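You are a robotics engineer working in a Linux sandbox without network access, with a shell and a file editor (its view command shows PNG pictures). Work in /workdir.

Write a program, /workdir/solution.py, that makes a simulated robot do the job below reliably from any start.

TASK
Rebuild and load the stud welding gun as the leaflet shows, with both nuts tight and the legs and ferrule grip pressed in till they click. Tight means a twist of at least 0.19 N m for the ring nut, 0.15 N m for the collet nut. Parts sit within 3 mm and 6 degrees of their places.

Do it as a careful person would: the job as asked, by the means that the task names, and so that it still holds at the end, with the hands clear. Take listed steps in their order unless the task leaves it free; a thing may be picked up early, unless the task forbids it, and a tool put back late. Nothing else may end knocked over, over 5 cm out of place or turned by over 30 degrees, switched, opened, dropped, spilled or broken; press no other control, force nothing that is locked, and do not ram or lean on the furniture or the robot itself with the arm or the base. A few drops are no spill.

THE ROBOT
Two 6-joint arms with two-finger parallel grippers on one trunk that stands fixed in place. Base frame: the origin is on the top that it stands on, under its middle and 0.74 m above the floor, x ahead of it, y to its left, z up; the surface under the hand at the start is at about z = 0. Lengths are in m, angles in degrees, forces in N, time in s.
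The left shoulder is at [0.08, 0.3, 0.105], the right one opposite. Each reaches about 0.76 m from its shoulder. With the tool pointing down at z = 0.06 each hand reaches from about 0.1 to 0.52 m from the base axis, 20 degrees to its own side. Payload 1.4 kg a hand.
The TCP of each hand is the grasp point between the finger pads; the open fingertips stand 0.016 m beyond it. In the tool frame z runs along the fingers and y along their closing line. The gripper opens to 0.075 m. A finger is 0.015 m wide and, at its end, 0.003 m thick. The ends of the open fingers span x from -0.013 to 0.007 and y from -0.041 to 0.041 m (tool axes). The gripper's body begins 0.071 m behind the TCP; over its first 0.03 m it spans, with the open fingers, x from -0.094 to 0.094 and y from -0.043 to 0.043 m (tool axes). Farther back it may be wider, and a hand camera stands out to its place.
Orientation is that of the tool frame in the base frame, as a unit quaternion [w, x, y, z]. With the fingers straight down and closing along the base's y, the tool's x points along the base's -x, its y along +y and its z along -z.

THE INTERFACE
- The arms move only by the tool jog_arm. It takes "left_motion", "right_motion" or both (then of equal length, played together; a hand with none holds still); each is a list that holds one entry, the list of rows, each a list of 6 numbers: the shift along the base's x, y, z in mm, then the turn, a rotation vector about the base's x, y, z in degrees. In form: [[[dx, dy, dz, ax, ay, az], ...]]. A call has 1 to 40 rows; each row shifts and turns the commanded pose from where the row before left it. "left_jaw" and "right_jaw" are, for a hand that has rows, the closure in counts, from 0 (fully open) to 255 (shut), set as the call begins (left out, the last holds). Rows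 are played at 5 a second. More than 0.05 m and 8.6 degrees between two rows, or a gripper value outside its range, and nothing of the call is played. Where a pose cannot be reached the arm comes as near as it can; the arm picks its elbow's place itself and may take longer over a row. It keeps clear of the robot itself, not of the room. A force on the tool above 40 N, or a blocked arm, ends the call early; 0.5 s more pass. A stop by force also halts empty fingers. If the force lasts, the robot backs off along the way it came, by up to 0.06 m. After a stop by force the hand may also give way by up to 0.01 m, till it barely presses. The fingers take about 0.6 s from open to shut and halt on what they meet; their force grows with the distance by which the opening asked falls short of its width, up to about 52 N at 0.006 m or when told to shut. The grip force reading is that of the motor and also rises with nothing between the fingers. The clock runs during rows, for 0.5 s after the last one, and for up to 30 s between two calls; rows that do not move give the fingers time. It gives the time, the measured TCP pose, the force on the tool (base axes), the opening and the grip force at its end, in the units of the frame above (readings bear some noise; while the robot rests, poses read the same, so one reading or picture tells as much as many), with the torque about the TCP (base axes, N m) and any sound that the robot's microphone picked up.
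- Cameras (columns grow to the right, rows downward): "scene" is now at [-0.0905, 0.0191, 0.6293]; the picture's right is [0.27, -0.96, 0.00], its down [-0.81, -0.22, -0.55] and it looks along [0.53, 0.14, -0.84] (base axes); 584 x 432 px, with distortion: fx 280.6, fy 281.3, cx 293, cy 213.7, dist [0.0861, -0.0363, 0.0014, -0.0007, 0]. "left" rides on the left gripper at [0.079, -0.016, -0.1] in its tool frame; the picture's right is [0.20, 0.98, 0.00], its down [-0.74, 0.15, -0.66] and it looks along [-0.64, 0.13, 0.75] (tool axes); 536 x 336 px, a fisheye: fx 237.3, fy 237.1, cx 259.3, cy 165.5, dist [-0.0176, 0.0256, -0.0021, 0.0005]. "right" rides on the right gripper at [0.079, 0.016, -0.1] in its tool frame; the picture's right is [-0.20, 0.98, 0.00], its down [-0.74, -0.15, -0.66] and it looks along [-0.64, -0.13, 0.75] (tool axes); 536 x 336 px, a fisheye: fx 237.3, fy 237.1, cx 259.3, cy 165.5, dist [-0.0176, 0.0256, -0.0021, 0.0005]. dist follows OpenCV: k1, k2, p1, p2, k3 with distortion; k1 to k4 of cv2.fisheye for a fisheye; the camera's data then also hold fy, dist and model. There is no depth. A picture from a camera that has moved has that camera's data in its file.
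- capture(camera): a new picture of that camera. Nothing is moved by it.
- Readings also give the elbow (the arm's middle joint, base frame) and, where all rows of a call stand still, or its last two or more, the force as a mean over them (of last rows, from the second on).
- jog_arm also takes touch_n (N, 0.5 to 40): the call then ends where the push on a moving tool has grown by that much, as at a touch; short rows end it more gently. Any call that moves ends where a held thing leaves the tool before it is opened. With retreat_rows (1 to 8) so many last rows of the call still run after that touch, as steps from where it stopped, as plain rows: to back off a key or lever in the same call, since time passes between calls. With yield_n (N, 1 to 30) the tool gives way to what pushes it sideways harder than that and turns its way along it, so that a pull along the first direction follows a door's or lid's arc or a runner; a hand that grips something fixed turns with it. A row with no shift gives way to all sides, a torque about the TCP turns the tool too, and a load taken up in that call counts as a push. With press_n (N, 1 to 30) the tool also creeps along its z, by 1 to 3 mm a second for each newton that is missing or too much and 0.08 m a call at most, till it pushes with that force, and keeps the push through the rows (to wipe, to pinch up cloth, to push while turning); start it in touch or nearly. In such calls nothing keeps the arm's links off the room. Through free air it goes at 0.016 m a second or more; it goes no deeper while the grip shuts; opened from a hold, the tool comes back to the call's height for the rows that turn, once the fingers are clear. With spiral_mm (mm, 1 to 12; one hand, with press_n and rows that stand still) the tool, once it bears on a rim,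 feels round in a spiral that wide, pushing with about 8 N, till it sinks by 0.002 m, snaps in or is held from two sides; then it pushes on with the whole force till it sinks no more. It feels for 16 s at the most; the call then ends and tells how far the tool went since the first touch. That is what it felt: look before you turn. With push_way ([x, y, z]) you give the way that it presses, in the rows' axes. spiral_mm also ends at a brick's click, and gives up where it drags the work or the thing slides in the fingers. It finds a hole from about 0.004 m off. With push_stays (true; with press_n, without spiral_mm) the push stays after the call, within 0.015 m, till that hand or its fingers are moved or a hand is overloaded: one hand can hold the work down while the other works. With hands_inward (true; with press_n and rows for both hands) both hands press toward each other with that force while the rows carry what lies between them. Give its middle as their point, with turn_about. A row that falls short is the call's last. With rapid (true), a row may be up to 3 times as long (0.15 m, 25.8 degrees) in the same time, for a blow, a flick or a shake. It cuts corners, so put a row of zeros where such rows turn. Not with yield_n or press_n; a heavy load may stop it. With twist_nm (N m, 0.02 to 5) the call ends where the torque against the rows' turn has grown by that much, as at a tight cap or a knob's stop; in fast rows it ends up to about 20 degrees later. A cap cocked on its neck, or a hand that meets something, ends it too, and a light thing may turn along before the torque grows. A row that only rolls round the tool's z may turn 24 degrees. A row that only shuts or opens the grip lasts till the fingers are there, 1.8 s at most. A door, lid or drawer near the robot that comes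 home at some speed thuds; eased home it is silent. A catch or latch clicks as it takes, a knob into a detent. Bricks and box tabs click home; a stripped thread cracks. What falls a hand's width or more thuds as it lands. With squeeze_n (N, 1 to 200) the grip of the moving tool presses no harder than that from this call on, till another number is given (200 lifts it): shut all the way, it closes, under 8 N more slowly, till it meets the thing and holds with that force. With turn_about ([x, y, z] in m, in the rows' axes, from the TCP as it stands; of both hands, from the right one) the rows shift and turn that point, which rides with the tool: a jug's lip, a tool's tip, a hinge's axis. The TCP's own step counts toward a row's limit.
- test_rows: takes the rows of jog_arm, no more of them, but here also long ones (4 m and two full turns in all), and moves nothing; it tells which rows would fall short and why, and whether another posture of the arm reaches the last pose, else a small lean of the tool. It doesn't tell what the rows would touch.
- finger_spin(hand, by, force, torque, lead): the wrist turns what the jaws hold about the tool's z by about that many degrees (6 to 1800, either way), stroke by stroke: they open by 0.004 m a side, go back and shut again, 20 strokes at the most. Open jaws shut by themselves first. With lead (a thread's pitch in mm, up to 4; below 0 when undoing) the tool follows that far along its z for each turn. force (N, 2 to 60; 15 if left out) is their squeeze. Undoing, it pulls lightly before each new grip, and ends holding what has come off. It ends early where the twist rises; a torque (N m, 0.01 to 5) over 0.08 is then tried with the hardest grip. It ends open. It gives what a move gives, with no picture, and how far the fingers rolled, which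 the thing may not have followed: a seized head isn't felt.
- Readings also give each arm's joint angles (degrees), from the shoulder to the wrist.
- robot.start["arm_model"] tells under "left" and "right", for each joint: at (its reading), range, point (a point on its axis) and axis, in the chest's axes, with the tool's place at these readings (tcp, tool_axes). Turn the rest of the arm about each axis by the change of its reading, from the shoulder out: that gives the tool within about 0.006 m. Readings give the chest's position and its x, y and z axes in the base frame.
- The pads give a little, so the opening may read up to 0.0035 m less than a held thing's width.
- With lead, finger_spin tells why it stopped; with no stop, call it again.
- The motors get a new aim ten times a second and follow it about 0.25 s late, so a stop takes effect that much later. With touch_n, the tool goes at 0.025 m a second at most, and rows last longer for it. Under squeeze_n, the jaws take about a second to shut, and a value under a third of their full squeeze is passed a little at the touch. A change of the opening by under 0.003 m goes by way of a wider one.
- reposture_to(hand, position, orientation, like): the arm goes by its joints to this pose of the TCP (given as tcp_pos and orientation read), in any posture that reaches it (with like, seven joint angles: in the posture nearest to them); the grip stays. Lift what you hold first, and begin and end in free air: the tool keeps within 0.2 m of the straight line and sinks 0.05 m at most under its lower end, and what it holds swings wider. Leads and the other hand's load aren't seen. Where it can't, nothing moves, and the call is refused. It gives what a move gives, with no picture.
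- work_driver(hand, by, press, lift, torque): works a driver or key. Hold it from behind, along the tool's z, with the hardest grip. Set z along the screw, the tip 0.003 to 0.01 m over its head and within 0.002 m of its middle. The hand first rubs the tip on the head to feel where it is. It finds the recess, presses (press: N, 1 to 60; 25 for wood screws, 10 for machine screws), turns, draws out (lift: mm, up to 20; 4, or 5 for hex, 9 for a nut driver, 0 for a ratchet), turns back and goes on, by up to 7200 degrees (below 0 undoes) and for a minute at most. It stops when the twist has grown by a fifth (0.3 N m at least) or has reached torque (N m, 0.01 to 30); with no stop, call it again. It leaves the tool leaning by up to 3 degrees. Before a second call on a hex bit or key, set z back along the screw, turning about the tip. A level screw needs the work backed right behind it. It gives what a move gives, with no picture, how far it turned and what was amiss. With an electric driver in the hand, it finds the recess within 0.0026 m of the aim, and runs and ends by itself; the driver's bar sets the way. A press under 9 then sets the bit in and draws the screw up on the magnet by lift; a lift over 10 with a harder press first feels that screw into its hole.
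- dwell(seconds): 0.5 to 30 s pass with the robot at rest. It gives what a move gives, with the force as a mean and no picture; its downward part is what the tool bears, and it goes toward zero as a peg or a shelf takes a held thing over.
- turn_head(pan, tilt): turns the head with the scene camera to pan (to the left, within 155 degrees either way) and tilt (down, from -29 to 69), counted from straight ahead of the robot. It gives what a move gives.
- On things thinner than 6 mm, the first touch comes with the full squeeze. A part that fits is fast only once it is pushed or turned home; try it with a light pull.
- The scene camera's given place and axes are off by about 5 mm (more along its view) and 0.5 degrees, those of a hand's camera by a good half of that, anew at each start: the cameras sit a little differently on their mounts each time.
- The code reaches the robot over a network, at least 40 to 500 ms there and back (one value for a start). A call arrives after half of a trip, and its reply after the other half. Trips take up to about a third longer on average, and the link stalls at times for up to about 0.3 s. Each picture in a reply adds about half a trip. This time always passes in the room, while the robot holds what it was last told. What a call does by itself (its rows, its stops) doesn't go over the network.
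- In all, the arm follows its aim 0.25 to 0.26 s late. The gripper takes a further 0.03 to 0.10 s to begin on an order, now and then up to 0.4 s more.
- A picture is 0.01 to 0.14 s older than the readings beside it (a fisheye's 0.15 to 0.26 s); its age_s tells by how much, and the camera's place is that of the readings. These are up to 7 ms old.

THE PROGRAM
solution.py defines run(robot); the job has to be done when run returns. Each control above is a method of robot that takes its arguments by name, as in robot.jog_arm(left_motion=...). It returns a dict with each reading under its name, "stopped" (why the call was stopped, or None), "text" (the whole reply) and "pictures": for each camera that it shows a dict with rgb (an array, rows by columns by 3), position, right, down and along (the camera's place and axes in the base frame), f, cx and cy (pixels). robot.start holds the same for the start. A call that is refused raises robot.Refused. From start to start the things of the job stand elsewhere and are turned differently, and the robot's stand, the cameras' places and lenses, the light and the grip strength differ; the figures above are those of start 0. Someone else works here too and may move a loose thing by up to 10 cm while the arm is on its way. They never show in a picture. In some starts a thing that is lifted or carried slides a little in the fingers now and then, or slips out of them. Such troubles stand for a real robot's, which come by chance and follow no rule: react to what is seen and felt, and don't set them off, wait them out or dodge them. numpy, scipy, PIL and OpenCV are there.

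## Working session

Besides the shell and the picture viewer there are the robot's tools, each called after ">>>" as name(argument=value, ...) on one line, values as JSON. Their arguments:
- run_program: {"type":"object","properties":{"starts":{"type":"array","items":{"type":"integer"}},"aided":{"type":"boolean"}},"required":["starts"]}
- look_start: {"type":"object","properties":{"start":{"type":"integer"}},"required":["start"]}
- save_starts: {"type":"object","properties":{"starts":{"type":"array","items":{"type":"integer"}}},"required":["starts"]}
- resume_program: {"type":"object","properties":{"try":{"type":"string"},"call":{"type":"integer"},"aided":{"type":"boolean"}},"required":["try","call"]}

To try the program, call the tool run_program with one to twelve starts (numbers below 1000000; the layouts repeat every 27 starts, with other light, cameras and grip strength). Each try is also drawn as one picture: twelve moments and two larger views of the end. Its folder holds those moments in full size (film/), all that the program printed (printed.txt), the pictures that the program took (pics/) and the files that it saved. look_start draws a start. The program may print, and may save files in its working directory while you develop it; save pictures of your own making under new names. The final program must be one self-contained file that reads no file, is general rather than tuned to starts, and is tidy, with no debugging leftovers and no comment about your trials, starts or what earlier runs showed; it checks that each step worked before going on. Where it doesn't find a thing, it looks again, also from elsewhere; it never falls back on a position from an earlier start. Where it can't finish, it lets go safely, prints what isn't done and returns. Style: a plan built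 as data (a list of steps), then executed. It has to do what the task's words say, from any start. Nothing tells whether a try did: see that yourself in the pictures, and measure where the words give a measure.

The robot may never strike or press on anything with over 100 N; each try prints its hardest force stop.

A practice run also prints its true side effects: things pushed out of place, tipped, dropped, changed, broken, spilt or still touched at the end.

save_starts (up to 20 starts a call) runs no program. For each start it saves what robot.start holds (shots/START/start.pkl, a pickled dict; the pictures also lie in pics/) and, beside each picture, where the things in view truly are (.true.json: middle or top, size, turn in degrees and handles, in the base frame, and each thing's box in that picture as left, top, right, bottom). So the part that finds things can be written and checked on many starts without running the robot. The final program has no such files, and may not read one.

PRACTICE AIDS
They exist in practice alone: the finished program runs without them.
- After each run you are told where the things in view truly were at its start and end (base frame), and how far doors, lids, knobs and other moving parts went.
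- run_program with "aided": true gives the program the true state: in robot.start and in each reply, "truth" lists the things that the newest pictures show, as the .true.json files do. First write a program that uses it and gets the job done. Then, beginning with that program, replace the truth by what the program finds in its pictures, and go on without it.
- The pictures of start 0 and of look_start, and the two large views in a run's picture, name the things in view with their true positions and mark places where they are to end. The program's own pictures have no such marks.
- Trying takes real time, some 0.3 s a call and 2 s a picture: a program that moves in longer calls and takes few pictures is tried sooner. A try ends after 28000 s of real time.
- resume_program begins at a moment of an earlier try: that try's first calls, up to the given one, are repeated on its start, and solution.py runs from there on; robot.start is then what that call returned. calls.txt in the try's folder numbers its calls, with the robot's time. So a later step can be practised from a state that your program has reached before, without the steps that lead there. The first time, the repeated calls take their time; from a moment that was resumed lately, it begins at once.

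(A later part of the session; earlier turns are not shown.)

```bash
cd /workdir && cat src/arm.py src/sight.py src/space.py
```

```text
from things import *

# ---------------------------------------------------------------- moving the arms


class Trouble(Exception):
    """A step did not work out; it may be tried again."""


@contextmanager
def undone_by(undo):
    """Gets the hand out of the way before a trouble is passed on."""
    try:
        yield
    except Trouble:
        with suppress(Trouble):
            undo()
        raise


def read_pose(reply, side):
    w, x, y, z = reply[side + "_orientation"]
    return pose(np.array(reply[side + "_tcp_pos"]) * 1000, Rotation.from_quat([x, y, z, w]).as_matrix())


def read_joints(reply, side):
    """The joint angles, sharpened with the more finely read position of the TCP."""
    a, sign = reply[side + "_joint angles"], 1 if side == "right" else -1
    q = np.array([sign * a[0], a[1], a[3] - 90, a[4] - 90, sign * (90 - a[5]), -sign * a[6]])
    J = joint_rates(side, q)[:3]
    miss = read_pose(reply, side)[:3, 3] - forward(side, q)[:3, 3]
    return q + J.T @ np.linalg.solve(J @ J.T + 2 * np.eye(3), miss)


class Arm:
    """One arm with soft, sticky joints: its aim has to lead it by the joints' friction."""

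    STIFFNESS = np.array([80.0, 80, 80, 10, 10, 10]) * 1000 * RAD ** 2
    FULL_WIDTH = 75.0
    BLOCKED = 1.9

    def __init__(self, rig, side, wrist):
        self.rig, self.side, self.wrist = rig, side, wrist
        self.command = read_pose(rig.reply, side)
        self.friction = np.array([0.34, 0.58, 0.58, 0.38, 0.3, 0.4])
        self.bias = np.zeros(6)
        self.load = None
        self.read(rig.reply)

    def read(self, reply):
        self.joints = read_joints(reply, self.side)
        self.width = reply[self.side + "_width"] * 1000
        self.wrist.move(self.joints)

    @property
    def pose(self):
        return self.wrist.pose

    @property
    def aim(self):
        return inverse(self.side, self.command)

    @property
    def strain(self):
        """How far each joint is pushed back from its aim."""
        return self.aim - self.joints - self.bias

    def give(self, force, torque=(0, 0, 0), point=None):
        """The lead of the joints that makes the hand exert this force (N) and torque (N m)."""
        point = None if point is None else point - self.wrist.offsets[6:]
        rates = joint_rates(self.side, self.joints + self.wrist.offsets[:6], point)
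        return rates.T @ np.concatenate([force, np.multiply(torque, 1000 * RAD)]) / self.STIFFNESS

    def play(self, aims, width=None, rest=1, **options):
        """Sends the joint aims as rows; tells whether all were played."""
        goals = [self.command]
        for aim in aims:
            goals += straight(goals[-1], forward(self.side, aim.clip(*LIMITS[self.side] + [[0.7], [-0.7]])), 45, 8)
        goals = goals[1:] + goals[-1:] * rest
        if width is not None:
            options[self.side + "_jaw"] = round(255 * float(np.clip(1 - width / self.FULL_WIDTH, 0, 1)))
        while goals:
            batch, goals = goals[:40], goals[40:]
            rows = [[*map(float, b[:3, 3] - a[:3, 3]), *map(float, rotvec(b[:3, :3] @ a[:3, :3].T))]
                    for a, b in zip([self.command] + batch, batch)]
            reply = self.rig.call("jog_arm", **{self.side + "_motion": [rows]}, **options)
            self.command = batch[-1]
            if reply["stopped"] or any("out of reach" in key for key in reply):
                self.command = read_pose(reply, self.side)
                if "now the measured one" not in (reply["stopped"] or ""):
                    self.restart()
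                return False
        return True

    def restart(self):
        """Aims the arm at where it is, whatever the robot has made of the rows so far."""
        reply, side = self.rig.reply, self.side
        with suppress(Trouble):
            self.rig.call("reposture_to", hand=side, position=reply[side + "_tcp_pos"],
                          orientation=reply[side + "_orientation"], like=reply[side + "_joint angles"])
            self.command, self.bias = read_pose(reply, side), np.zeros(6)

    def follow(self, path, push=0, free=True, **options):
        """Goes through joint angles, leading each joint the way that it is about to turn.

        A free move is to touch nothing; it fails where the joints end far from their goal."""
        start, path = self.joints, np.array(path)
        steps = np.diff(np.vstack([start, path]), axis=0)
        ways = np.sign(steps) * np.minimum(np.abs(steps) * len(path) / 0.12, 1) ** 2
        done = self.play(path + ways * self.friction + self.bias + push, **options)
        if done and free and np.abs(path[-1] - self.joints).max() > self.BLOCKED:
            self.restart()
            return False
        if done and free:
            miss = (path[-1] - self.joints).clip(-0.6, 0.6) * (np.abs(ways[-1]) == 1)
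            self.bias += 0.4 * miss
            self.friction = (self.friction + 0.15 * miss * ways[-1]).clip(0.15, 1.2)
        return done

    def must_follow(self, path, **options):
        """Follows a path; a free move that ends just short of its goal gets a second try."""
        done = self.follow(path, **options)
        if not done and options.get("free", True) and np.abs(path[-1] - self.joints).max() < 6:
            done = not self.rig.reply["stopped"] and self.follow(between(self.joints, path[-1], 1.5))
        if not done:
            raise Trouble(f"the {self.side} arm was stopped")

    def joints_along(self, poses):
        path = self.wrist.joints_for(np.array(poses))
        if joint_room(self.side, path).min() < 0:
            raise Trouble(f"the {self.side} arm cannot reach that far")
        return path

    def glide(self, goal, mm=10.0, degrees=4.0, **options):
        """Goes straight to a true pose of the tool, so far per row."""
        self.must_follow(self.joints_along(straight(self.pose, goal, mm, degrees)), **options)

    def settle(self, goal, tolerance=0.5, point=(0, 0, 0), tries=4):
        """Brings a point of the tool to where the goal has it, and tells how far off it stays.

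        The wrist makes the finest steps."""
        for _ in range(tries):
            miss = apply(goal, point) - apply(self.pose, point)
            askew = norm(rotvec(inv(self.pose) @ goal))
            if norm(miss * [1, 1, 0.5]) < tolerance and askew < 0.6 + tolerance:
                break
            step = self.joints_along([goal])[0] - self.joints
            level = joint_rates(self.side, self.joints, apply(forward(self.side, self.joints), point))[:2]
            still = np.abs(step) < [0.25, 0.15, 0.15, 0, 0, 0.4]
            wrist = level[:, 3:5]
            step[3:5] += wrist.T @ np.linalg.solve(wrist @ wrist.T + 0.5 * np.eye(2), level @ (step * still))
            self.must_follow(between(self.joints, self.joints + step * ~still, 1.5))
        return norm(apply(goal, point) - apply(self.pose, point))

    def relax(self, **options):
        """Takes all strain off the joints, where they are."""
        return self.play([self.joints + self.bias], **options)

    def open_to(self, width):
        self.play([], width=width, rest=2, squeeze_n=200)

    def grip(self, force):
        self.play([], width=0, rest=3, squeeze_n=force)


class Rig:
    """The robot: passes calls on, and keeps the arms' readings and whether a catch was last heard to take."""

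    def __init__(self, robot, belief):
        self.robot, self.reply, self.clicked = robot, robot.start, False
        self.arms = {side: Arm(self, side, Wrist(belief, side)) for side in SIDES}

    def call(self, control, **arguments):
        try:
            self.reply = getattr(self.robot, control)(**arguments)
        except self.robot.Refused as refusal:
            raise Trouble(f"{control} was refused: {refusal}") from refusal
        for arm in self.arms.values():
            arm.read(self.reply)
        return self.listen(self.reply)

    def listen(self, reply):
        for sound in re.findall("snap|pop", str([value for key, value in reply.items() if "heard" in key])):
            self.clicked = sound == "snap"
        return reply

    def picture(self, camera):
        return Picture(self.listen(self.robot.capture(camera=camera))["pictures"][camera])
from arm import *

# ---------------------------------------------------------------- measuring in pictures

FIXED = [1e-3] * 6
WORK_AREA = np.array([(x, y, 0.0) for x in range(-60, 661, 15) for y in range(-690, 691, 15)
                      if 110 < np.hypot(x - 60, abs(y) - 300) < 590 and np.hypot(x, y) > 70])


def upright(mm, degrees=0.0):
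    """The doubt about something that is known to stand on the table."""
    return [mm, mm, 0.15, 0.1, 0.1, max(degrees, 1e-3)]


class Body(Frame):
    """A rigid thing with a known shape; it counts only once it has been found. Arms give it a berth."""

    tint, berth = None, 0

    def __init__(self, belief, name, shape, T=None):
        super().__init__(belief, np.eye(4) if T is None else T, FIXED)
        self.name, self.shape, self.found = name, shape, T is not None
        corners = np.concatenate([solid.corners for solid in shape])
        self.low, self.high = corners.min(0), corners.max(0)
        self.middle, self.radius = (self.low + self.high) / 2, norm(self.high - self.low) / 2

    def put(self, T, sigma, parent=None):
        super().put(T, sigma, parent)
        self.found = True

    def distance(self, points):
        local = apply(inv(self.pose), points)
        gaps = np.linalg.norm(np.maximum(np.maximum(self.low - local, local - self.high), 0), axis=1)
        near = np.flatnonzero(gaps < 90)
        gaps[near] = np.min([solid.distance(local[near]) for solid in self.shape], axis=0)
        return gaps


class View:
    """One picture, and the measuring of bodies by their edges in it."""

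    def __init__(self, world, name, picture):
        self.world, self.name, self.picture = world, name, picture
        self.camera = world.cameras[name]
        self.hands = {side: hand_shape(side, arm.width) for side, arm in world.arms.items()}
        self.hand_poses = {side: arm.pose for side, arm in world.arms.items() if side != name}
        self.balls = np.concatenate([balls for side, arm in world.arms.items() for balls in
                                     arm_balls(arm.wrist, arm.joints, body_balls(side)[-4:])[:1 if side == name else None]])
        pixels, shown = self.shows(WORK_AREA)
        world.table_colours[name] = picture.calibrate(pixels[shown], world.table_colours.get(name))

    def shows(self, points):
        """The pixels of points of the base frame, and which of the points are in plain view."""
        local = apply(inv(self.camera.pose), points)
        pixels = self.picture.project(local)
        shown = (local[:, 2] > 10) & self.picture.shows(pixels)
        shown[shown] = ~hidden(local[shown], self.in_front())
        return pixels, shown

    def uncovered(self, *but):
        """For each pixel how free it is (from 0 to 1) of all known things but these and the wall."""
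        width, height = map(int, self.picture.size)
        pixels = np.mgrid[1:height:3, 1:width:3][::-1].transpose(1, 2, 0).astype(float)
        covered = hidden(3000 * self.picture.ray(pixels).reshape(-1, 3), self.in_front(None, 0, self.world.wall, *but))
        return cv2.resize(np.float32(~covered.reshape(pixels.shape[:2]) & self.picture.shows(pixels)), (width, height))

    def in_front(self, point=None, radius=0.0, *but):
        """All shapes but these that may hide a ball at the point (or anything), with their poses in the camera."""
        back = inv(self.camera.pose)
        others = [other for other in self.world.bodies if other.found and other not in but]
        if point is not None:
            middle = apply(back, point)
            ray, reach = unit(middle), norm(middle) + radius

            def crosses(other):
                centre = apply(back @ other.pose, other.middle)
                return norm(centre - ray * np.clip(centre @ ray, 0, reach)) < other.radius + radius

            others = filter(crosses, others)
        return ([(other.shape, back @ other.pose) for other in others]
                + [(shape, back @ self.hand_poses.get(side, self.world.arms[side].pose))
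                   for side, shape in self.hands.items()]
                + [([Balls(self.balls)], back)])

    def fit(self, shape, predicted, doubt, covers, tint=None):
        """The pose near the predicted one that lays the shape on the picture's edges."""
        outline = Outline(self.picture, shape, predicted, covers, tint)
        if len(outline) < 12:
            return None
        T, flow = predicted, outline.flow(predicted)
        if np.einsum("nij,jk,nik->", flow, doubt, flow) / len(outline) > 1:
            T = predicted @ twist(outline.search(predicted, doubt))
        for i, blur in enumerate((1.5, 1.2, 1.0, 0.8, 0.8)):
            if i % 2 == 0 and T is not predicted:
                outline = Outline(self.picture, shape, T, covers, tint)
                if len(outline) < 12:
                    return None
            weights, values, trust = outline.equations(T, blur)
            values = values + weights @ untwist(inv(predicted) @ T)
            error = doubt @ weights.T @ np.linalg.solve(weights @ doubt @ weights.T + np.eye(6), values)
            T = predicted @ twist(error)
        return Fit(T, weights, values, trust, outline.contrast(T), outline)

    def find(self, body, extra=0, change=np.eye(4)):
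        """Fits a body where it is believed to be, or after a change of its pose, with extra doubt."""
        T, back = self.world.belief.relative(self.camera, body)[0] @ change, adjoint(inv(change))
        doubt = back @ self.world.belief.doubt(self.camera, body) @ back.T + extra
        return self.fit(body.shape, T, doubt, self.in_front(apply(body.pose, body.middle), body.radius, body), body.tint)

    def measure(self, body, least=0.4):
        """Sharpens the belief with the body's edges; tells whether it was seen about where expected."""
        fit = self.find(body) if body.found else None
        if fit is None:
            return False
        wrist = self.camera.parent
        if fit.merit < 0.9 and self.name in SIDES and wrist is not body.parent:
            wider = self.find(body, spread(wrist.PLAY, inv(body.pose) @ wrist.pose))
            if wider is not None and wider.merit > max(fit.merit + 0.12, least + 0.15):
                wrist.loosen(wrist.PLAY)
                fit = wider
        if fit.merit >= least:
            self.world.belief.fuse(self.camera, body, fit.weights, fit.values)
        return fit.merit >= least

    def measure_fingers(self):
        belief, wrist = self.world.belief, self.camera.parent
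        fit = self.fit(self.hands[self.name], inv(self.camera.local), belief.doubt(self.camera, wrist), [])
        if fit is not None and fit.trust > 0.3:
            belief.fuse(self.camera, wrist, fit.weights, fit.values)


@dataclass
class Fit:
    """A measured pose in a camera, its equations, and how well edges and tint agree with it."""
    pose: np.ndarray
    weights: np.ndarray
    values: np.ndarray
    trust: float
    contrast: float
    outline: Outline

    @property
    def merit(self):
        return self.trust + 0.5 * max(self.contrast, 0)


def arm_balls(wrist, q, tool_balls=None):
    """For each link, and for the tool, its balls in the base frame at joint angles (..., 6)."""
    poses = link_poses(wrist.side, wrist.bent(q))
    groups = []
    for i, balls in enumerate([*LINK_BALLS, *([] if tool_balls is None else [tool_balls])]):
        balls, T = np.asarray(balls, float), poses[..., i, :, :]
        centres = balls[:, :3] @ np.swapaxes(T[..., :3, :3], -1, -2) + T[..., None, :3, 3] + wrist.offsets[6:]
        groups.append(np.concatenate([centres, np.broadcast_to(balls[:, 3:], centres.shape[:-1] + (1,))], -1))
    return groups
from sight import *

# ---------------------------------------------------------------- keeping clear


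def ball_gaps(a, b):
    """The smallest gap between the balls a (n, i, 4) and b (n or 1, j, 4)."""
    squares = ((a[..., :3] ** 2).sum(-1)[:, :, None] + (b[..., :3] ** 2).sum(-1)[:, None]
               - 2 * a[..., :3] @ np.swapaxes(b[..., :3], 1, 2))
    return (np.sqrt(squares.clip(0)) - a[:, :, None, 3] - b[:, None, :, 3]).min((1, 2))


def load_balls(body, T):
    """Balls that enclose a body held at T in the tool."""
    size = body.high - body.low
    axis = int(size.argmax())
    radius = np.sort(size)[1] / 2
    steps = np.linspace(radius * 0.6, size[axis] - radius * 0.6, int(size[axis] / radius)) - size[axis] / 2
    centres = body.middle + steps[:, None] * np.eye(3)[axis]
    return np.column_stack([apply(T, centres), np.full(len(steps), radius * 1.1)])


def outline_balls(arm, q):
    """For joint angles (n, 6) the balls that roughly enclose the arm down to its fingertips."""
    hand = np.vstack([body_balls(arm.side)[-4:], (-66, 0, -80, 48), (-20, 0, -75, 50), (-10, 0, -35, 48), (0, 0, 0, 40)])
    return np.concatenate(arm_balls(arm.wrist, np.nan_to_num(q), hand), 1)


class Space:
    """The room that one arm has, with its fingers open so wide and a load in them."""

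    KEEP_OUT = box((-48, 48), (-106, 106), (0, 55))
    UNSEEN = 45

    def __init__(self, world, arm, width, load=None, ignore=(), alone=False):
        self.arm, self.alone = arm, alone
        fine = np.vstack([finger_balls(width), *([] if load is None else [load_balls(*load)])])
        self.tool, self.fine = np.vstack([body_balls(arm.side), fine]), len(fine)
        self.bodies = [body for body in world.bodies
                       if body.found and body not in ignore and not isinstance(body.parent, Wrist)]
        other = world.other(arm)
        self.other = outline_balls(other, other.joints[None])[:, :len(LINK_BALLS[0]) if alone else None]

    def gaps(self, q):
        """For joint angles (n, 6) the margins (n, 8) of the fingers and load, of the rest of the arm to things,
        table, arm feet, itself and the other arm, of the joints, and the hand's lowest height."""
        groups = arm_balls(self.arm.wrist, np.nan_to_num(q), self.tool)
        balls, hand = np.concatenate(groups[1:], 1), np.concatenate(groups[3:], 1)
        flat, bulk = balls.reshape(-1, 4), hand[:, :-self.fine]
        near = (np.min([body.distance(flat[:, :3]) - body.berth for body in self.bodies], 0) - flat[:, 3]).reshape(len(q), -1)
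        heights = hand[..., 2] - hand[..., 3]
        feet = np.min([self.KEEP_OUT.distance(bulk[..., :3].reshape(-1, 3) - SHOULDER[side] * [1, 1, 0])
                       for side in SIDES], 0).reshape(len(q), -1) - bulk[..., 3]
        itself = np.minimum(ball_gaps(hand, groups[0]) - 14, ball_gaps(hand, groups[1]) + 8)
        return np.stack([near[:, -self.fine:].min(1), near[:, :-self.fine].min(1), heights[:, :-self.fine].min(1),
                         feet.min(1) + 10, itself, ball_gaps(balls, self.other) - (25 if self.alone else 30),
                         joint_room(self.arm.side, q) * 8, heights.min(1)], 1)

    def margins(self, q):
        """The gaps on the way, where things may stand unseen on the table."""
        return self.gaps(q) - self.UNSEEN * np.eye(8)[-1]

    def room(self, q):
        return self.margins(q).min(1)

    def meets_other(self, q):
        return self.gaps(q[None])[0, 5] < 0

    def path(self, goal, wanted):
        """Joint angles that lead from where the arm is to the goal, or None."""
        ends = np.array([self.arm.joints, goal])
        scale = np.array([1.0, 1, 1, 0.6, 0.45, 0.25])
        spare = self.margins(ends) - 2

        def free(a, b):
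            q = np.array(between(a, b, 1.6 / scale))
            away = np.linalg.norm((q[:, None] - ends) * scale, axis=2)
            needed = np.minimum(wanted, (spare + 0.7 * away[..., None]).min(1))
            return all((self.margins(q[i]) >= needed[i]).all() for i in (slice(len(q) // 2 % 5, None, 5), slice(None)))

        def grow(tree, target):
            nodes, parents = tree
            i = int(np.linalg.norm((np.array(nodes) - target) * scale, axis=1).argmin())
            for q in between(nodes[i], target, 14 / scale):
                if not free(nodes[i], q):
                    return None
                nodes.append(q)
                parents.append(i)
                i = len(nodes) - 1
            return i

        def branch(tree, i):
            return [tree[0][i]] + (branch(tree, tree[1][i]) if i else [])

        if free(*ends):
            return list(ends)
        rng = np.random.default_rng(1)
        trees = ([ends[0]], [0]), ([ends[1]], [0])
        for turn in range(600):
            a, b = trees[turn % 2], trees[1 - turn % 2]
            share = rng.uniform()
            target = share * ends[0] + (1 - share) * ends[1] + rng.normal(size=6) * (10 + turn / 15) * [1, 1, 1, 1, .5, .5]
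            size = len(a[0])
            grow(a, target.clip(*LIMITS[self.arm.side]))
            met = grow(b, a[0][-1]) if len(a[0]) > size else None
            if met is not None:
                way = branch(a, len(a[0]) - 1)[::-1] + branch(b, met)[1:]
                return self.shortened(way[::-1] if turn % 2 else way, free)
        return None

    @staticmethod
    def shortened(way, free):
        short = [0]
        while short[-1] < len(way) - 1:
            short.append(next(j for j in range(len(way) - 1, short[-1], -1)
                              if j == short[-1] + 1 or free(way[short[-1]], way[j])))
        return [way[i] for i in short]


def paced(side, corners):
    """Rows of joint angles along a path's legs, slower where each leg begins and ends."""
    rows = []
    for a, b in zip(corners, corners[1:]):
        poses = forward(side, np.linspace(a, b, 9))
        length = np.linalg.norm(np.diff(poses[:, :3, 3], axis=0), axis=1).sum()
        turn = sum(norm(rotvec(inv(A) @ B)) for A, B in zip(poses, poses[1:]))
        t = np.array(between(0.0, 1.0, 1 / max(length / 26, turn / 5.5, np.abs(b - a).max() / 6, 2)))
        rows += list(a + (b - a) * (t - 0.11 * np.sin(2 * np.pi * t))[:, None])
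    return rows
```

```bash
cd /workdir && cat src/world.py src/grasps.py src/travel.py
```

```text
from space import *

# ---------------------------------------------------------------- the bench and what stands on it


@dataclass
class Kind:
    """A kind of part. On the table its edges and tint usually add up to clarity.

    It is held across width, with the fingertips at one of tips over its foot."""
    shape: list
    tint: Tint
    clarity: float
    height: float
    width: float
    tips: tuple
    squeeze: float = 45
    period: float = 0

    @property
    def faintest(self):
        """The least that edges and tint add up to, as in the shade of a hand."""
        return 0.8 * self.clarity - 0.46


KINDS = {
    "plunge spring": Kind(SPRING, BLUE, 1.4, 22, 17.3, (12, 15.5), 25),
    "gun piston": Kind(PISTON, SILVER, 1.0, 58, 17.6, (36,), period=90),
    "ring nut": Kind(RING_NUT, BLACK, 1.35, 16, 47, (3,)),
    "dust bellows": Kind(BELLOWS, ORANGE, 1.5, 21, 29.5, (5,), 25),
    "stud collet": Kind(COLLET, ORANGE, 1.6, 38, 11.4, (21,), 35),
    "collet nut": Kind(COLLET_NUT, SILVER, 1.3, 16, 26, (3,)),
    "long weld stud": Kind(STUD, SILVER, 1.0, 50, 7.2, (26,)),
    "first gun leg": Kind(LEG, SILVER, 1.0, 118, 9.6, (36, 62, 84)),
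    "second gun leg": Kind(LEG, SILVER, 1.0, 118, 9.6, (36, 62, 84)),
    "foot plate": Kind(FOOT_PLATE, BLUE, 1.5, 11, 39.3, (1.8,), period=180),
    "ferrule grip": Kind(GRIP, YELLOW, 1.4, 20, 30, (13,)),
    "ceramic ferrule": Kind(FERRULE, CREAM, 1.05, 16, 16.6, (7.5,), 20),
}
IN_RACK = {"long weld stud": (0, 0, 4), "first gun leg": (0, -50, 4), "second gun leg": (0, -100, 4)}


class Part(Body):
    def __init__(self, belief, name):
        self.kind = KINDS[name]
        super().__init__(belief, name, self.kind.shape)
        self.seat, self.missed, self.fallen = None, [], False

    @property
    def loose(self):
        return self.found and self.parent is None

    @property
    def lying(self):
        return lean(self.pose) > 45

    @property
    def tint(self):
        """Grey parts show their tint only against the table."""
        return self.kind.tint if self.parent is None or norm(self.kind.tint.hue) > 0.3 else None

    def seat_at(self, T, gun):
        self.seat = T
        self.put(T, FIXED, gun)

    def unsettle(self, mm, degrees):
        """Allows for its lying elsewhere on the table."""
        self.loosen(upright(mm, degrees * bool(self.kind.period or self.lying)), pose(self.middle, self.pose[:3, :3].T))

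    def feet(self, T):
        """The points of the part that are lowest at T, toward each of four sides."""
        points = edge_points(self.shape, inv(T)[:3, 3], 1.5)[0]
        return points[(apply(T, points) @ [(0.1, -0.1, 0, 0), (0, 0, 0.1, -0.1), (1, 1, 1, 1)]).argmin(0)]

    def ground(self):
        """Takes in that those feet of a fallen part that are next to the table rest on it."""
        for foot in sorted(self.feet(self.pose), key=lambda foot: apply(self.pose, foot)[2]):
            gap, up = apply(self.pose, foot)[2] - 0.3, self.pose[2, :3]
            if gap < 3:
                self.belief.fuse(None, self, np.array([[*up, *np.cross(foot, up) * RAD]]) / 0.4, np.array([-gap / 0.4]))

    def strayed(self, T):
        change = untwist(inv(T) @ self.pose)
        return norm(change[:3]) > 14 or norm(change[3:]) > 14

    def lose(self):
        """Keeps only where the part was last known to be."""
        self.put(self.pose, FIXED)
        self.found, self.seat = False, None

    def dismiss(self):
        """Gives up the sighting of a loose part, and trusts another one there less."""
        if self.loose:
            self.missed.append(self.position)
            self.lose()

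    def sway(self):
        """Allows for the play that a fitted part has."""
        self.put(self.seat, [0.7, 0.7, 0.3, 0.8, 0.8, 1], self.parent)


class World:
    def __init__(self, robot):
        self.belief = Belief()
        self.rig = Rig(robot, self.belief)
        self.arms = self.rig.arms
        pictures = {name: Picture(data) for name, data in robot.start["pictures"].items()}
        self.head = Frame(self.belief, pictures["scene"].given, FIXED)
        self.cameras = {"scene": Frame(self.belief, np.eye(4), [4, 4, 6, 0.45, 0.45, 0.45], self.head)}
        for side, arm in self.arms.items():
            mount = inv(read_pose(robot.start, side)) @ pictures[side].given
            self.cameras[side] = Frame(self.belief, mount, [2, 2, 3.5, 0.3, 0.3, 0.3], arm.wrist)
        self.gun, self.rack, self.leaflet, self.wall = (
            Body(self.belief, *entry) for entry in
            (("gun body", GUN), ("rack", RACK), ("leaflet", LEAFLET), ("wall", BACK_WALL)))
        self.parts = {name: Part(self.belief, name) for name in KINDS}
        own = [Body(self.belief, "mast", MAST, np.eye(4))]
        own[0].berth, self.leaflet.berth = 22, -5
        own += [Body(self.belief, "arm foot", ARM_FOOT, pose(SHOULDER[side] * [1, 1, 0])) for side in SIDES]
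        self.fixtures = [self.gun, self.rack, self.leaflet, self.wall, *own]
        self.bodies = [*self.fixtures, *self.parts.values()]
        self.setbacks, self.tried = 0, []
        self.table_colours, self.chance = {}, np.ones(len(WORK_AREA))
        self.first_views = {name: View(self, name, picture) for name, picture in pictures.items()}
        for side in SIDES:
            self.first_views[side].measure_fingers()

    def other(self, arm):
        return self.arms[SIDES[arm.side == "left"]]

    def look(self, camera):
        """Takes a picture and finds the camera's true place from the fixtures that it shows."""
        picture = self.rig.picture(camera)
        if camera == "scene" and norm(rotvec(inv(self.head.pose) @ picture.given)) > 1:
            self.head.put(picture.given, [1, 1, 1, 0.3, 0.3, 0.3])
        view = View(self, camera, picture)
        if camera in SIDES:
            view.measure_fingers()
        for fixture in sorted((self.gun, self.rack), key=lambda body: norm(body.position - view.camera.position)):
            view.measure(fixture)
        return view
from world import *

# ---------------------------------------------------------------- choosing how to hold a part


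def holding(tip, yaw, pitch):
    """The tool's pose in the frame of a part whose foot lies tip below the fingertips."""
    R = pointing(yaw, pitch)
    on_axis = R @ (1 + 2.5 * np.clip(pitch / 22, -1, 1), 0, 15.6 - max(pitch - 30, 0) * 0.12)
    lowest = min((R @ (x, 0, 15.6))[2] for x in (-4.5, 7.5))
    return pose((-on_axis[0], -on_axis[1], tip - lowest), R)


def shallow(tool, kind):
    """Draws a grasp back till the fingertips clear the table that the part lies on."""
    deepest = apply(tool, [(-4.5, 0, 15.6), (7.5, 0, 15.6)])[:, 0].max()
    return shifted(tool, (min(kind.width / 2 - 0.7 - deepest, 0), 0, 0))


def grasps_of(part):
    """The poses of the tool in a part's frame that may hold it, and what each costs."""
    kind = part.kind
    if part.lying:
        found = [(shallow(holding(tip + more, 0, pitch) @ flip, kind), more + abs(80 - pitch) / kind.width)
                 for tip in kind.tips for more in (0, 3) for pitch in range(45, 136, 9)
                 for flip in (np.eye(4), pose((3, 0, 0), rot_z(180)))]
    else:
        yaws = {0: [0], 90: np.arange(0, 90, 15), 180: np.arange(-30, 31, 10)}[kind.period]
        found = [(holding(tip, yaw, pitch), 4 * i + (yaw / 25) ** 2 * (kind.period == 180))
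                 for i, tip in enumerate(kind.tips) for yaw in yaws for pitch in range(-15, 61, 5)]
    return tuple(np.array(column) for column in zip(*found))


def spins(kind, T, step):
    """The poses that are the same as T for a part of this kind."""
    return np.array([T @ pose(R=rot_z(a)) for a in np.arange(0, 360, kind.period or step)])


def posture_costs(space, tools, rise=0, draw=0, spare=2.5):
    """What it costs to have the hand on the way to each tool pose, from rise above and draw behind it."""
    side, shares = space.arm.side, np.linspace(0, 1, 5 if rise else 1)
    ways = tools.reshape(-1, 1, 4, 4).repeat(len(shares), 1)
    across, along = ways[:, 0, :3, 1], ways[:, 0, :3, 2]
    ways[..., :3, 3] += shares[:, None] * (rise * UP - draw * along)[:, None]
    q = space.arm.wrist.joints_for(ways)
    ahead = np.cross(across, UP)
    pitch = np.arctan2((along * ahead).sum(1), -along[:, 2]) / RAD
    outward = unit((ways[:, 0, :3, 3] - SHOULDER[side]) * [1, 1, 0])
    yaw = np.arccos((unit(ahead) * outward).sum(1).clip(-1, 1)) / RAD
    stretch = np.nan_to_num(-q[..., 2].min(1) - 35).clip(0)
    off_axis = np.linalg.norm((ways @ inv(TOOL))[..., :2, 3] - SHOULDER[side][:2], axis=2).min(1)
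    room = np.minimum(joint_room(side, q).min(1), (off_axis - 45) / 5)
    costs = (((pitch - 10) / 20) ** 2 + (yaw / 45) ** 2 + (across[:, 2] / 0.15) ** 2 + (stretch / 8) ** 2
             + ((9 - room).clip(0) / 2.2) ** 2)
    costs[(room < max(spare, 0.7)) | (stretch > 34 - 2 * spare) | (costs > 65 - 8 * spare)] = np.inf
    reached = np.flatnonzero(np.isfinite(costs))
    for start in range(0, len(reached), 60):
        i = reached[start:start + 60]
        gaps = space.gaps(q[i].reshape(-1, 6)).reshape(len(i), len(shares), -1)
        fine, rest = (gaps[..., 0] - 3 * shares).min(1), gaps[..., 1:-1].min((1, 2))
        clear = (fine > 0.6 * spare - 1) & (rest > 3 * spare - 2.5) & (gaps[..., -1].min(1) > 0.4 * spare - 1)
        narrowness = 40 / (fine + 2).clip(1) + 8 * (2.5 - fine).clip(0) + 140 / (rest + 5).clip(1)
        costs[i] += np.where(clear, narrowness, np.inf)
    return costs.reshape(tools.shape[:-2])


@dataclass
class Place:
    """A pose of a part in a frame (None is the table); the hand comes from rise above and draw behind."""
    frame: Body
    local: np.ndarray
    rise: float = 8
    draw: float = 42

    @property
    def pose(self):
        return self.local if self.frame is None else self.frame.pose @ self.local

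    def way_out(self, tool):
        return self.rise * UP - self.draw * tool[:3, 2]


def present_place(part):
    """Where a part is; from the rack or the gun it has to be drawn straight up."""
    if part.parent is None:
        return Place(None, part.pose)
    return Place(None, part.pose, max(part.kind.height - part.kind.tips[0] + 25, 45), 0)


def hold_costs(world, part, arm, place, grasps, opening, spare=2.5, rolls=(0,)):
    """For each grasp the cost of holding the part at the place, and the best of its equal poses there.

    The fingers may tip the part by rolls; poses of the hand that have been tried in vain cost more."""
    space = Space(world, arm, part.kind.width + opening, ignore=[part], alone=True)
    poses = spins(part.kind, place.pose, 10 if len(rolls) == 1 else 5)
    held = (part.kind.tips[-1] + part.kind.height) / 2 * UP
    poses = np.concatenate([poses @ turned(np.eye(4), (roll, 0, 0), held) for roll in rolls])
    tools = poses[:, None] @ grasps
    costs = posture_costs(space, tools, place.rise, place.draw, spare)
    for tried in [tool for user, tool in world.tried if user is arm]:
        costs += 12 * np.exp(-(((tools - tried) / [0.5, 0.5, 0.5, 35]) ** 2).sum((-1, -2)))
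    return costs.min(0), poses[costs.argmin(0)]


def free_spots(world, part):
    """A few places on the table, clear of all other things, to stand the part, or to lay it if it has fallen."""
    grid = np.array([(x, y, 0.0) for x in range(140, 441, 30) for y in range(-300, 301, 30)])
    gaps = np.min([body.distance(grid + 5 * UP) for body in world.bodies if body.found and body is not part], 0)
    worth = np.minimum(gaps - part.radius, 80) - np.linalg.norm(grid - (240, 0, 0), axis=1) / 8
    worth[gaps < part.radius + 25] = -np.inf
    spots = []
    while len(spots) < 4 and np.isfinite(worth.max()):
        spots.append(grid[worth.argmax()])
        worth[np.linalg.norm(grid - spots[-1], axis=1) < 110] = -np.inf
    yaws = range(0, 180, 45) if part.kind.period == 180 else [0]
    standing = [pose(spot, rot_z(yaw)) for spot in spots for yaw in yaws if part.name not in IN_RACK]
    laid = [pose(spot + part.high[0] * UP, rot_z(yaw) @ rot_y(90)) @ pose(-part.middle)
            for spot in spots[:2] for yaw in range(0, 360, 45) if part.fallen and part.kind.period != 180]
    return [Place(None, T) for T in standing + laid]


@dataclass
class Move:
    """One carry of a part: the arm, how wide it opens, the tool's pose at both ends, and the place reached."""
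    cost: float
    arm: Arm
    width: float
    tool: np.ndarray
    end: np.ndarray
    place: Place


def next_move(world, part, seat):
    """The first move of the best route to the seat: straight there, or by way of a free spot."""
    grasps, base = grasps_of(part)

    def options(place, *terms):
        return {arm: hold_costs(world, part, arm, place, grasps, *terms) for arm in world.arms.values()}

    def carry(here, there, place):
        moves = []
        for arm, (costs, poses) in here.items():
            total = costs + there[arm][0] + base
            i = int(total.argmin())
            moves.append(Move(total[i], arm, part.kind.width + opening, poses[i] @ grasps[i],
                              there[arm][1][i] @ grasps[i], place))
        return min(moves, key=lambda move: move.cost)

    routes, stops = [], []
    for spare, opening, roll, surcharge in (2.5, 12, 0, 0), (1, 8, 5, 16), (0, 6, 10, 22):
        rolls = range(-roll, roll + 1, 5) if part.loose else (0,)
        start, end = options(present_place(part), opening, spare, rolls), options(seat, 7, max(spare, 1.5))
        moves = [carry(start, end, seat)]
        if moves[0].cost > 36 and not stops:
            stops = [(stop, options(stop, 12, 2.5)) for stop in free_spots(world, part)]
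        for stop, midway in stops:
            moves.append(carry(start, midway, stop))
            moves[-1].cost += carry(midway, end, seat).cost + 14
        routes += [(move.cost + surcharge, move) for move in moves]
        cost, best = min(routes, key=lambda route: route[0])
        if cost < 55:
            break
    if not np.isfinite(cost):
        raise Trouble(f"no arm can bring the {part.name} to its place")
    return best
from grasps import *

# ---------------------------------------------------------------- getting there and looking

SIGHT_LINE = rot_y(-27) @ UP
TUCKED = (-35.0, -5, -12, 0, 0)


def travel(world, arm, goal, width=None, shove=True):
    """Takes the arm, with its load, clear of everything to a true pose of the tool; the other may have to make way.

    Empty fingers get to width: they close before the way and open after it."""
    q, other = arm.joints_along([goal])[0], world.other(arm)
    if np.abs(arm.bias).max() > 1.3:
        arm.restart()
    narrow = min(arm.width, width or arm.width)
    space = Space(world, arm, narrow, None if arm.load is None else (arm.load, arm.load.local))
    unsure = np.sqrt(np.trace(world.belief.doubt(None, arm.wrist)[:3, :3]))
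    way = not space.meets_other(q) and (space.path(q, 22 + unsure) or space.path(q, 10 + unsure / 2))
    if way:
        arm.must_follow(paced(arm.side, way), **(dict(width=width, squeeze_n=200) if width == narrow else {}))
        if width is not None and width > narrow + 1:
            arm.open_to(width)
    elif shove and other.load is None:
        park(world, other, shove=False)
        travel(world, arm, goal, width, False)
    else:
        raise Trouble(f"no free way for the {arm.side} arm")


def park(world, arm, turn=15, shove=True):
    """Draws the arm back to its own side, high over the table."""
    outward = 1 if arm.side == "left" else -1
    q = np.array([(outward * (turn + more), *TUCKED) for more in (0, 20, 40, -15)])
    room = Space(world, arm, arm.FULL_WIDTH).room(q)
    if room.max() < 0:
        raise Trouble(f"there is no room for the {arm.side} arm")
    travel(world, arm, arm.wrist.true(q[room.clip(None, 45).argmax()]), shove=shove)


def viewpoints(world, arm, target, pitches, distances):
    """Poses of the tool whose camera has the target just clear of the fingertips, and their costs."""
    mount = world.cameras[arm.side].local[:3, 3]
    turns = [pointing(yaw, pitch) for yaw in range(0, 360, 12) for pitch in pitches]
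    tools = np.array([pose(target - R @ (far * SIGHT_LINE + mount), R) for R in turns for far in distances])
    space = Space(world, arm, arm.FULL_WIDTH, alone=True)
    costs = posture_costs(space, tools)
    tools, costs = tools[np.isfinite(costs)], costs[np.isfinite(costs)]
    if not len(costs):
        raise Trouble(f"the {arm.side} hand cannot look there")
    q = arm.wrist.joints_for(tools)
    eyes = tools[:, :3, :3] @ mount + tools[:, :3, 3]
    screens = [(body.shape, shifted(body.pose, -target)) for body in world.fixtures if body.found]
    costs += 30 * hidden(eyes - target, screens) + np.abs(q - arm.joints).max(1) / 40
    return tools, costs + (30 - space.room(q)).clip(0) / 2


def travel_to_best(world, arm, tools, costs, shove):
    """Takes the open hand to the cheapest of the poses that there is a way to."""
    for _ in range(3):
        best = tools[costs.argmin()]
        with suppress(Trouble):
            if norm(best[:3, 3] - arm.pose[:3, 3]) > 15:
                travel(world, arm, best, arm.FULL_WIDTH, shove)
            return
        costs = costs + 1e3 * (np.linalg.norm(tools[:, :3, 3] - best[:3, 3], axis=1) < 110)
    raise Trouble(f"no free way for the {arm.side} arm")


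def stand_by(world, arm, busy):
    """Puts the arm where its camera sees the gun from the side, clear of the other hand's poses busy.

    Where there is no such place, it stays."""
    with suppress(Trouble):
        tools, costs = viewpoints(world, arm, apply(world.gun.pose, 165 * UP), (10, 25, 40, 55), (270, 330, 400, 470))
        other = world.other(arm)
        stops = other.wrist.joints_for(np.array(busy))
        way = np.concatenate([np.linspace(a, b, 4) for a, b in zip([other.joints, *stops], stops)])[1:]
        balls = outline_balls(arm, arm.wrist.joints_for(tools))
        gaps = ball_gaps(balls, outline_balls(other, way).reshape(1, -1, 4))
        costs += 3 * (45 - np.minimum(gaps, ball_gaps(balls, outline_balls(other, other.joints[None])))).clip(0)
        sight = unit((world.gun.position - tools[:, :3, 3]) * [1, 1, 0])
        costs += (80 + 25 * min(world.setbacks, 3) - gaps).clip(0) / 2 + 8 * (sight @ np.cross(busy[-1][:3, 1], UP)) ** 2
        costs += np.linalg.norm(tools[:, :2, 3] - world.gun.position[:2], axis=1) / 40
        travel_to_best(world, arm, tools, costs, False)
```

```bash
cd /workdir && cat src/handling.py src/fitting.py
```

```text
from search import *

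# ---------------------------------------------------------------- taking and leaving parts

SLID = np.array([2.5, 0.05, 2.5, 0.1, 6, 3])


def headroom(part, tool):
    """How far the fingertips have to rise from a grasp to be over the part."""
    top = apply(part.pose, np.concatenate([solid.corners for solid in part.shape]))[:, 2].max()
    return top - apply(tool, (1.5, 0, 15.6))[2] + 5


def contact(part):
    """In the frame of a held part: the middle of the pads, with z up the part and y across the pads."""
    tool = inv(part.local)
    across = unit(tool[:3, 1] * [1, 1, 0])
    height = np.clip(apply(tool, (1.5, 0, 10))[2], 0, part.kind.height)
    return pose(height * UP, np.column_stack([np.cross(across, UP), across, UP]))


def centre_in_fingers(part):
    """Takes in that flat pads hold a round part midway between them, with its axis along their faces."""
    at, axis = apply(part.local, contact(part)[:3, 3]), part.local[:3, 2]
    centred = shifted(turned(part.local, np.cross(axis, axis * [1, 0, 1]) / RAD, at), [0, -at[1], 0])
    part.tie(part.parent, centred, [1e3, 0.15, 1e3, 0.3, 1e3, 1e3], contact(part))


def spans(arm, part):
    return -4 < arm.width - part.kind.width < 2.5


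def check_width(arm, part):
    if not spans(arm, part):
        raise Trouble(f"the {part.name} is not between the fingers")


def close_on(arm, part):
    arm.grip(part.kind.squeeze)
    if part.loose and not spans(arm, part):
        part.lose()
    check_width(arm, part)
    part.ride(arm.wrist)
    arm.load, part.seat = part, None
    part.loosen([0.4, 3, 0.4, 2 + 3 * abs(part.local[1, 2]) / RAD, 1.0, 1.5], contact(part))
    centre_in_fingers(part)


def check_hold(view, part):
    """Measures a held part, allowing for its having slid in the fingers."""
    belief = view.world.belief
    fits = [(view.find(part, spread(slid, contact(part))), slid) for slid in (SLID, 3 * SLID)]
    fit, slid = max(fits, key=lambda found: found[0].trust - found[1][0] / 100 if found[0] else -1)
    if fit is None or fit.trust < 0.3:
        raise Trouble(f"the {part.name} is not seen in the fingers")
    expected = fit.weights @ belief.doubt(view.camera, part) @ fit.weights.T + np.eye(6)
    if fit.values @ np.linalg.solve(expected, fit.values) > 20:
        part.loosen(slid, contact(part))
    belief.fuse(view.camera, part, fit.weights, fit.values)


def take(world, part, move):
    """Grips the part where it is and lifts it, unless it is in the gun already."""
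    arm, grasp = move.arm, inv(part.pose) @ move.tool
    planned = {other: other.pose for other in world.parts.values() if other.loose}
    way, support = present_place(part).way_out(move.tool), part.parent
    clear = min(headroom(part, move.tool) / way[2], 0.9)

    def over(share):
        return shifted(part.pose @ grasp, share * way)

    def sight():
        view = world.look(arm.side)
        if not view.measure(part, 0.35):
            part.lose()
        return view

    def must_be_there():
        if not part.found:
            raise Trouble(f"the {part.name} is not where it was")

    def retreat():
        if arm.load is None:
            arm.open_to(move.width)
            arm.glide(over(1), 6, free=False)

    travel(world, arm, over(1), move.width)
    if support is None:
        part.unsettle(4, 4)
        arm.wrist.loosen(arm.wrist.DRIFT * (1.5 + min(world.setbacks, 3)))
    take_stock(sight())
    must_be_there()
    for other in world.parts.values():
        if other.loose and (other is part or norm(other.position - part.position) < 130):
            if other not in planned or other.strayed(planned[other]):
                raise Trouble(f"the {other.name} has moved")
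    with undone_by(retreat):
        arm.glide(over(clear), 6)
        sight()
        must_be_there()
        arm.settle(over(clear), 1.8, tries=2)
        arm.glide(over(0.02), 4)
        world.look(arm.side).measure(part)
        if arm.settle(over(0), 0.8, tries=3) > 3.5:
            arm.restart()
            raise Trouble(f"the hand does not get down to the {part.name}")
        close_on(arm, part)
    if support is not world.gun:
        arm.glide(shifted(arm.pose, way * min(1, 40 / norm(way))), 5)
    check_width(arm, part)
    check_hold(world.look(arm.side), part)


def let_go(arm, part, support):
    arm.relax()
    part.ride(support)
    arm.load = None
    arm.open_to(part.kind.width + 7)


def backed_off(arm, tool, distance):
    """The pose from drawing the open fingers away in their own plane, as steeply as the arm can."""
    back = np.cross(UP, tool[:3, 1])
    goals = np.array([shifted(tool, distance * (np.cos(slope) * UP + np.sin(slope) * back))
                      for slope in np.arange(0, 80, 15) * RAD])
    return goals[joint_room(arm.side, arm.wrist.joints_for(goals)).clip(None, 2).argmax()]


def set_down(world, arm, places):
    """Puts the held part down on the table, at the best of the places."""
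    part = arm.load
    grasp = inv(part.local)[None]
    options = [(*hold_costs(world, part, arm, place, grasp, 8, 0.5), place) for place in places]
    options = [option for option in options if np.isfinite(option[0][0])]
    if not options:
        raise Trouble(f"there is no room to put the {part.name} down")
    _, poses, place = min(options, key=lambda option: option[0][0] + lean(option[2].pose) / 3)
    way = place.way_out(poses[0] @ grasp[0])
    travel(world, arm, shifted(poses[0] @ grasp[0], way))
    check_hold(world.look(arm.side), part)
    arm.glide(shifted(poses[0] @ inv(part.local), 6 * UP), 6)
    arm.glide(shifted(poses[0] @ inv(part.local), -1.5 * UP), 2, free=False, push=arm.give(-UP))
    let_go(arm, part, None)
    part.put(poses[0], FIXED)
    part.unsettle(3, 3)
    arm.glide(shifted(arm.pose, way), 6)
    if not world.look(arm.side).measure(part):
        part.lose()
from handling import *

# ---------------------------------------------------------------- fitting a part into the gun


@dataclass
class Gate:
    """The height of a part's foot where it has to go into (way 1) or over (way -1) other parts, or the gun."""
    height: float
    way: int
    hosts: tuple


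def into(height, *hosts):
    return Gate(height, 1, hosts)


def over(height, *hosts):
    return Gate(height, -1, hosts)


def sits(part, seat, proud):
    miss = inv(seat) @ part.local
    return norm(miss[:2, 3]) < 2.5 and miss[2, 3] < proud and lean(miss) < 5


def seen_seated(world, part, seat, proud=1.8):
    """Looks with both hands for the part at its seat in the gun or above it; tells whether it is there."""
    part.put(shifted(seat, UP), [1, 1, 3, 1.5, 1.5, 2], world.gun)
    if not any([world.look(side).measure(part) for side in SIDES]):
        part.lose()
    return part.found and sits(part, seat, proud)


@dataclass
class Fitting:
    """A part goes down through its gates to rest (mm over the table) at (0, y) of the gun.

    It is let go drop above that, or pressed in till it clicks."""
    name: str
    rest: float
    gates: list
    y: float = 0
    yaw: float = 0
    click: bool = False
    drop: float = 0

    def __str__(self):
        return f"fitting the {self.name}"

    def at(self, height):
        return pose((0, self.y, height), rot_z(self.yaw))

    def place(self, world):
        height = self.rest + self.drop
        return Place(world.gun, self.at(height), self.gates[0].height - height + 14, 0)

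    def haunts(self, world):
        """Where else than on the table the part may be."""
        in_gun = world.gun, [self.at(height) for height in np.arange(self.rest, self.gates[0].height + 3, 7)]
        return [in_gun, (world.rack, [pose(IN_RACK[self.name])])] if self.name in IN_RACK else [in_gun]

    def fetch(self, world, part, place):
        """Gets the part into a hand that can bring it to its place, by way of the table if need be."""
        afresh = world.setbacks > 0 and world.setbacks % 2 == 0 and part.name not in IN_RACK
        for _ in range(4):
            if isinstance(part.parent, Wrist):
                arm = world.arms[part.parent.side]
                costs, poses = hold_costs(world, part, arm, place, inv(part.local)[None], 7, 0)
                if np.isfinite(costs[0]) and not afresh:
                    return arm, poses[0]
                set_down(world, arm, free_spots(world, part))
            if not part.found:
                raise Trouble(f"the {part.name} is not where it was put")
            with undone_by(part.dismiss):
                move, afresh = next_move(world, part, place), False
            world.tried += [(move.arm, move.tool), (move.arm, move.end)]
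            stand_by(world, world.other(move.arm), [move.tool, move.end])
            take(world, part, move)
            if move.place is not place:
                set_down(world, move.arm, [move.place])
        raise Trouble(f"no hand gets a good hold of the {part.name}")

    def do(self, world):
        part = world.parts[self.name]
        if not world.setbacks:
            world.rig.clicked, world.tried = False, []
        if not part.found:
            locate(world, part, self.haunts(world))
        if part.parent is world.gun and sits(part, self.at(self.rest), 2) and world.rig.clicked >= self.click:
            part.seat_at(self.at(self.rest), world.gun)
        else:
            Insertion(world, part, self, *self.fetch(world, part, self.place(world))).run()


class Insertion:
    """Guides a held part through its gates, watched by the cameras of both hands."""

    def __init__(self, world, part, fitting, arm, goal):
        self.world, self.part, self.fitting, self.arm = world, part, fitting, arm
        self.yaw = bearing((inv(world.gun.pose) @ goal)[:, 0])
        self.gate = fitting.gates[0]

    @property
    def hosts(self):
        return [self.world.parts[name] for name in self.gate.hosts]

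    @property
    def height(self):
        return apply(inv(self.world.gun.pose), self.part.position)[2]

    @property
    def engaged(self):
        x, y, z = apply(inv(self.world.gun.pose), self.part.position)
        return np.hypot(x, y - self.fitting.y) < 6 and z < self.fitting.gates[0].height + 8

    def tool(self, height, aside=(0, 0, 0), tilt=(0, 0, 0)):
        """The tool's pose that puts the part's foot so high on the axis of the gate."""
        gun = self.world.gun.pose
        axes = [inv(gun) @ host.pose for host in self.hosts] or [pose((0, self.fitting.y, 0))]
        points = np.array([T[:3, 3] + T[:3, 2] * (self.gate.height - T[2, 3]) / T[2, 2] for T in axes])
        yaw = self.yaw + (wrap(bearing(points[0] - points[1]) - self.yaw, 180) if len(points) == 2 else 0)
        goal = shifted(gun @ pose((*points.mean(0)[:2], height), rot_z(yaw)), aside)
        return turned(goal, tilt, goal[:3, 3]) @ inv(self.part.local)

    def inspect(self, disturbed=True):
        check_width(self.arm, self.part)
        if disturbed:
            self.part.loosen([0.4, 0.05, 0.4, 0.1, 1.5, 0.7], contact(self.part))
            for host in self.hosts:
                host.sway()
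        for arm in self.arm, self.world.other(self.arm):
            view = self.world.look(arm.side)
            if arm is self.arm:
                check_hold(view, self.part)
            else:
                view.measure(self.part)
            for host in self.hosts:
                view.measure(host)

    def move_to(self, height, force=0.0, mm=2.0):
        push = self.arm.give(-force * UP, point=self.part.position)
        self.arm.glide(self.tool(height), mm, 2, push=push, free=False)

    def line_up(self):
        arm, level = self.arm, self.gate.height
        travel(self.world, arm, self.tool(level + 14))
        stand_by(self.world, self.world.other(arm), [self.tool(level)])
        self.inspect()
        arm.glide(self.tool(level + 6), 3)
        self.inspect(disturbed=False)
        arm.settle(self.tool(level + 4), 0.5, self.part.local[:3, 3], tries=2)

    def go_straight(self):
        if self.height > self.gate.height + 12:
            self.move_to(self.gate.height + 4, mm=4)
        self.move_to(self.gate.height - 4)

    def go_slanted(self, side):
        """Tips the part so that the rims overlap, drags it till they catch, and stands it up."""
        arm, level = self.arm, self.gate.height
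        way = side * unit((self.part if self.part.kind.period == 180 else arm).pose[:3, 1] * [1, 1, 0])
        tilt = 5.5 * self.gate.way * np.cross(UP, way)
        for _ in range(2):
            arm.glide(self.tool(level + 4, -1.5 * way, tilt), 3, 3, free=False)
        arm.glide(self.tool(level - 1, -1.5 * way, tilt), 2, free=False)
        centred = arm.joints_along([self.tool(level - 1, tilt=tilt)])[0] + arm.bias
        arm.play([centred + arm.give(drag * way - 2.2 * UP, point=self.part.position)
                  for drag in np.linspace(0, 1.5, 7)])
        self.move_to(level - 5, 2)

    def enter(self, gate):
        self.gate = gate
        for attempt in range(7):
            if attempt > 0:
                self.move_to(gate.height + 6, mm=3)
                self.inspect()
            self.go_slanted((-1) ** (attempt - 1)) if attempt % 3 else self.go_straight()
            if self.height > gate.height - 2.5:
                self.move_to(gate.height - 3, 2.5)
            if self.height < gate.height - 2.5:
                return
        raise Trouble(f"the {self.part.name} does not go in")

    def go_down(self):
        """Lowers the part to its seat; one that clicks is pressed till it does."""
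        level, click = self.fitting.rest + self.fitting.drop, self.fitting.click
        for force in (2, 4, 6, 9) if click else (0 if self.fitting.drop else 2, 4, 6):
            with suppress(Trouble):
                self.move_to(level - click * (force > 2), force, mm=3)
            if self.world.rig.clicked if click else self.height < level + 1.8:
                return
        if self.height > level + 5:
            raise Trouble(f"the {self.part.name} sticks above its seat")

    def withdraw(self):
        if self.engaged and spans(self.arm, self.part):
            self.move_to(self.fitting.gates[0].height + 12, mm=3)

    def run(self):
        world, arm, part, fitting = self.world, self.arm, self.part, self.fitting
        with undone_by(self.withdraw):
            if not self.engaged:
                self.line_up()
            for gate in fitting.gates:
                if self.height > gate.height - 2.5:
                    self.enter(gate)
            self.go_down()
        clear = headroom(part, arm.pose)
        let_go(arm, part, world.gun)
        arm.glide(backed_off(arm, arm.pose, max(clear + 3, 25)), 6, free=False)
        seat = pose((0, fitting.y, fitting.rest), rot_z(self.yaw))
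        shows = fitting.rest + part.kind.height > BOSS_TOP
        if shows and not seen_seated(world, part, seat, 7 if fitting.click else 2):
            raise Trouble(f"the {part.name} is not in its seat")
        if fitting.click and not world.rig.clicked:
            raise Trouble(f"the {part.name} did not click")
        part.seat_at(seat, world.gun)
```

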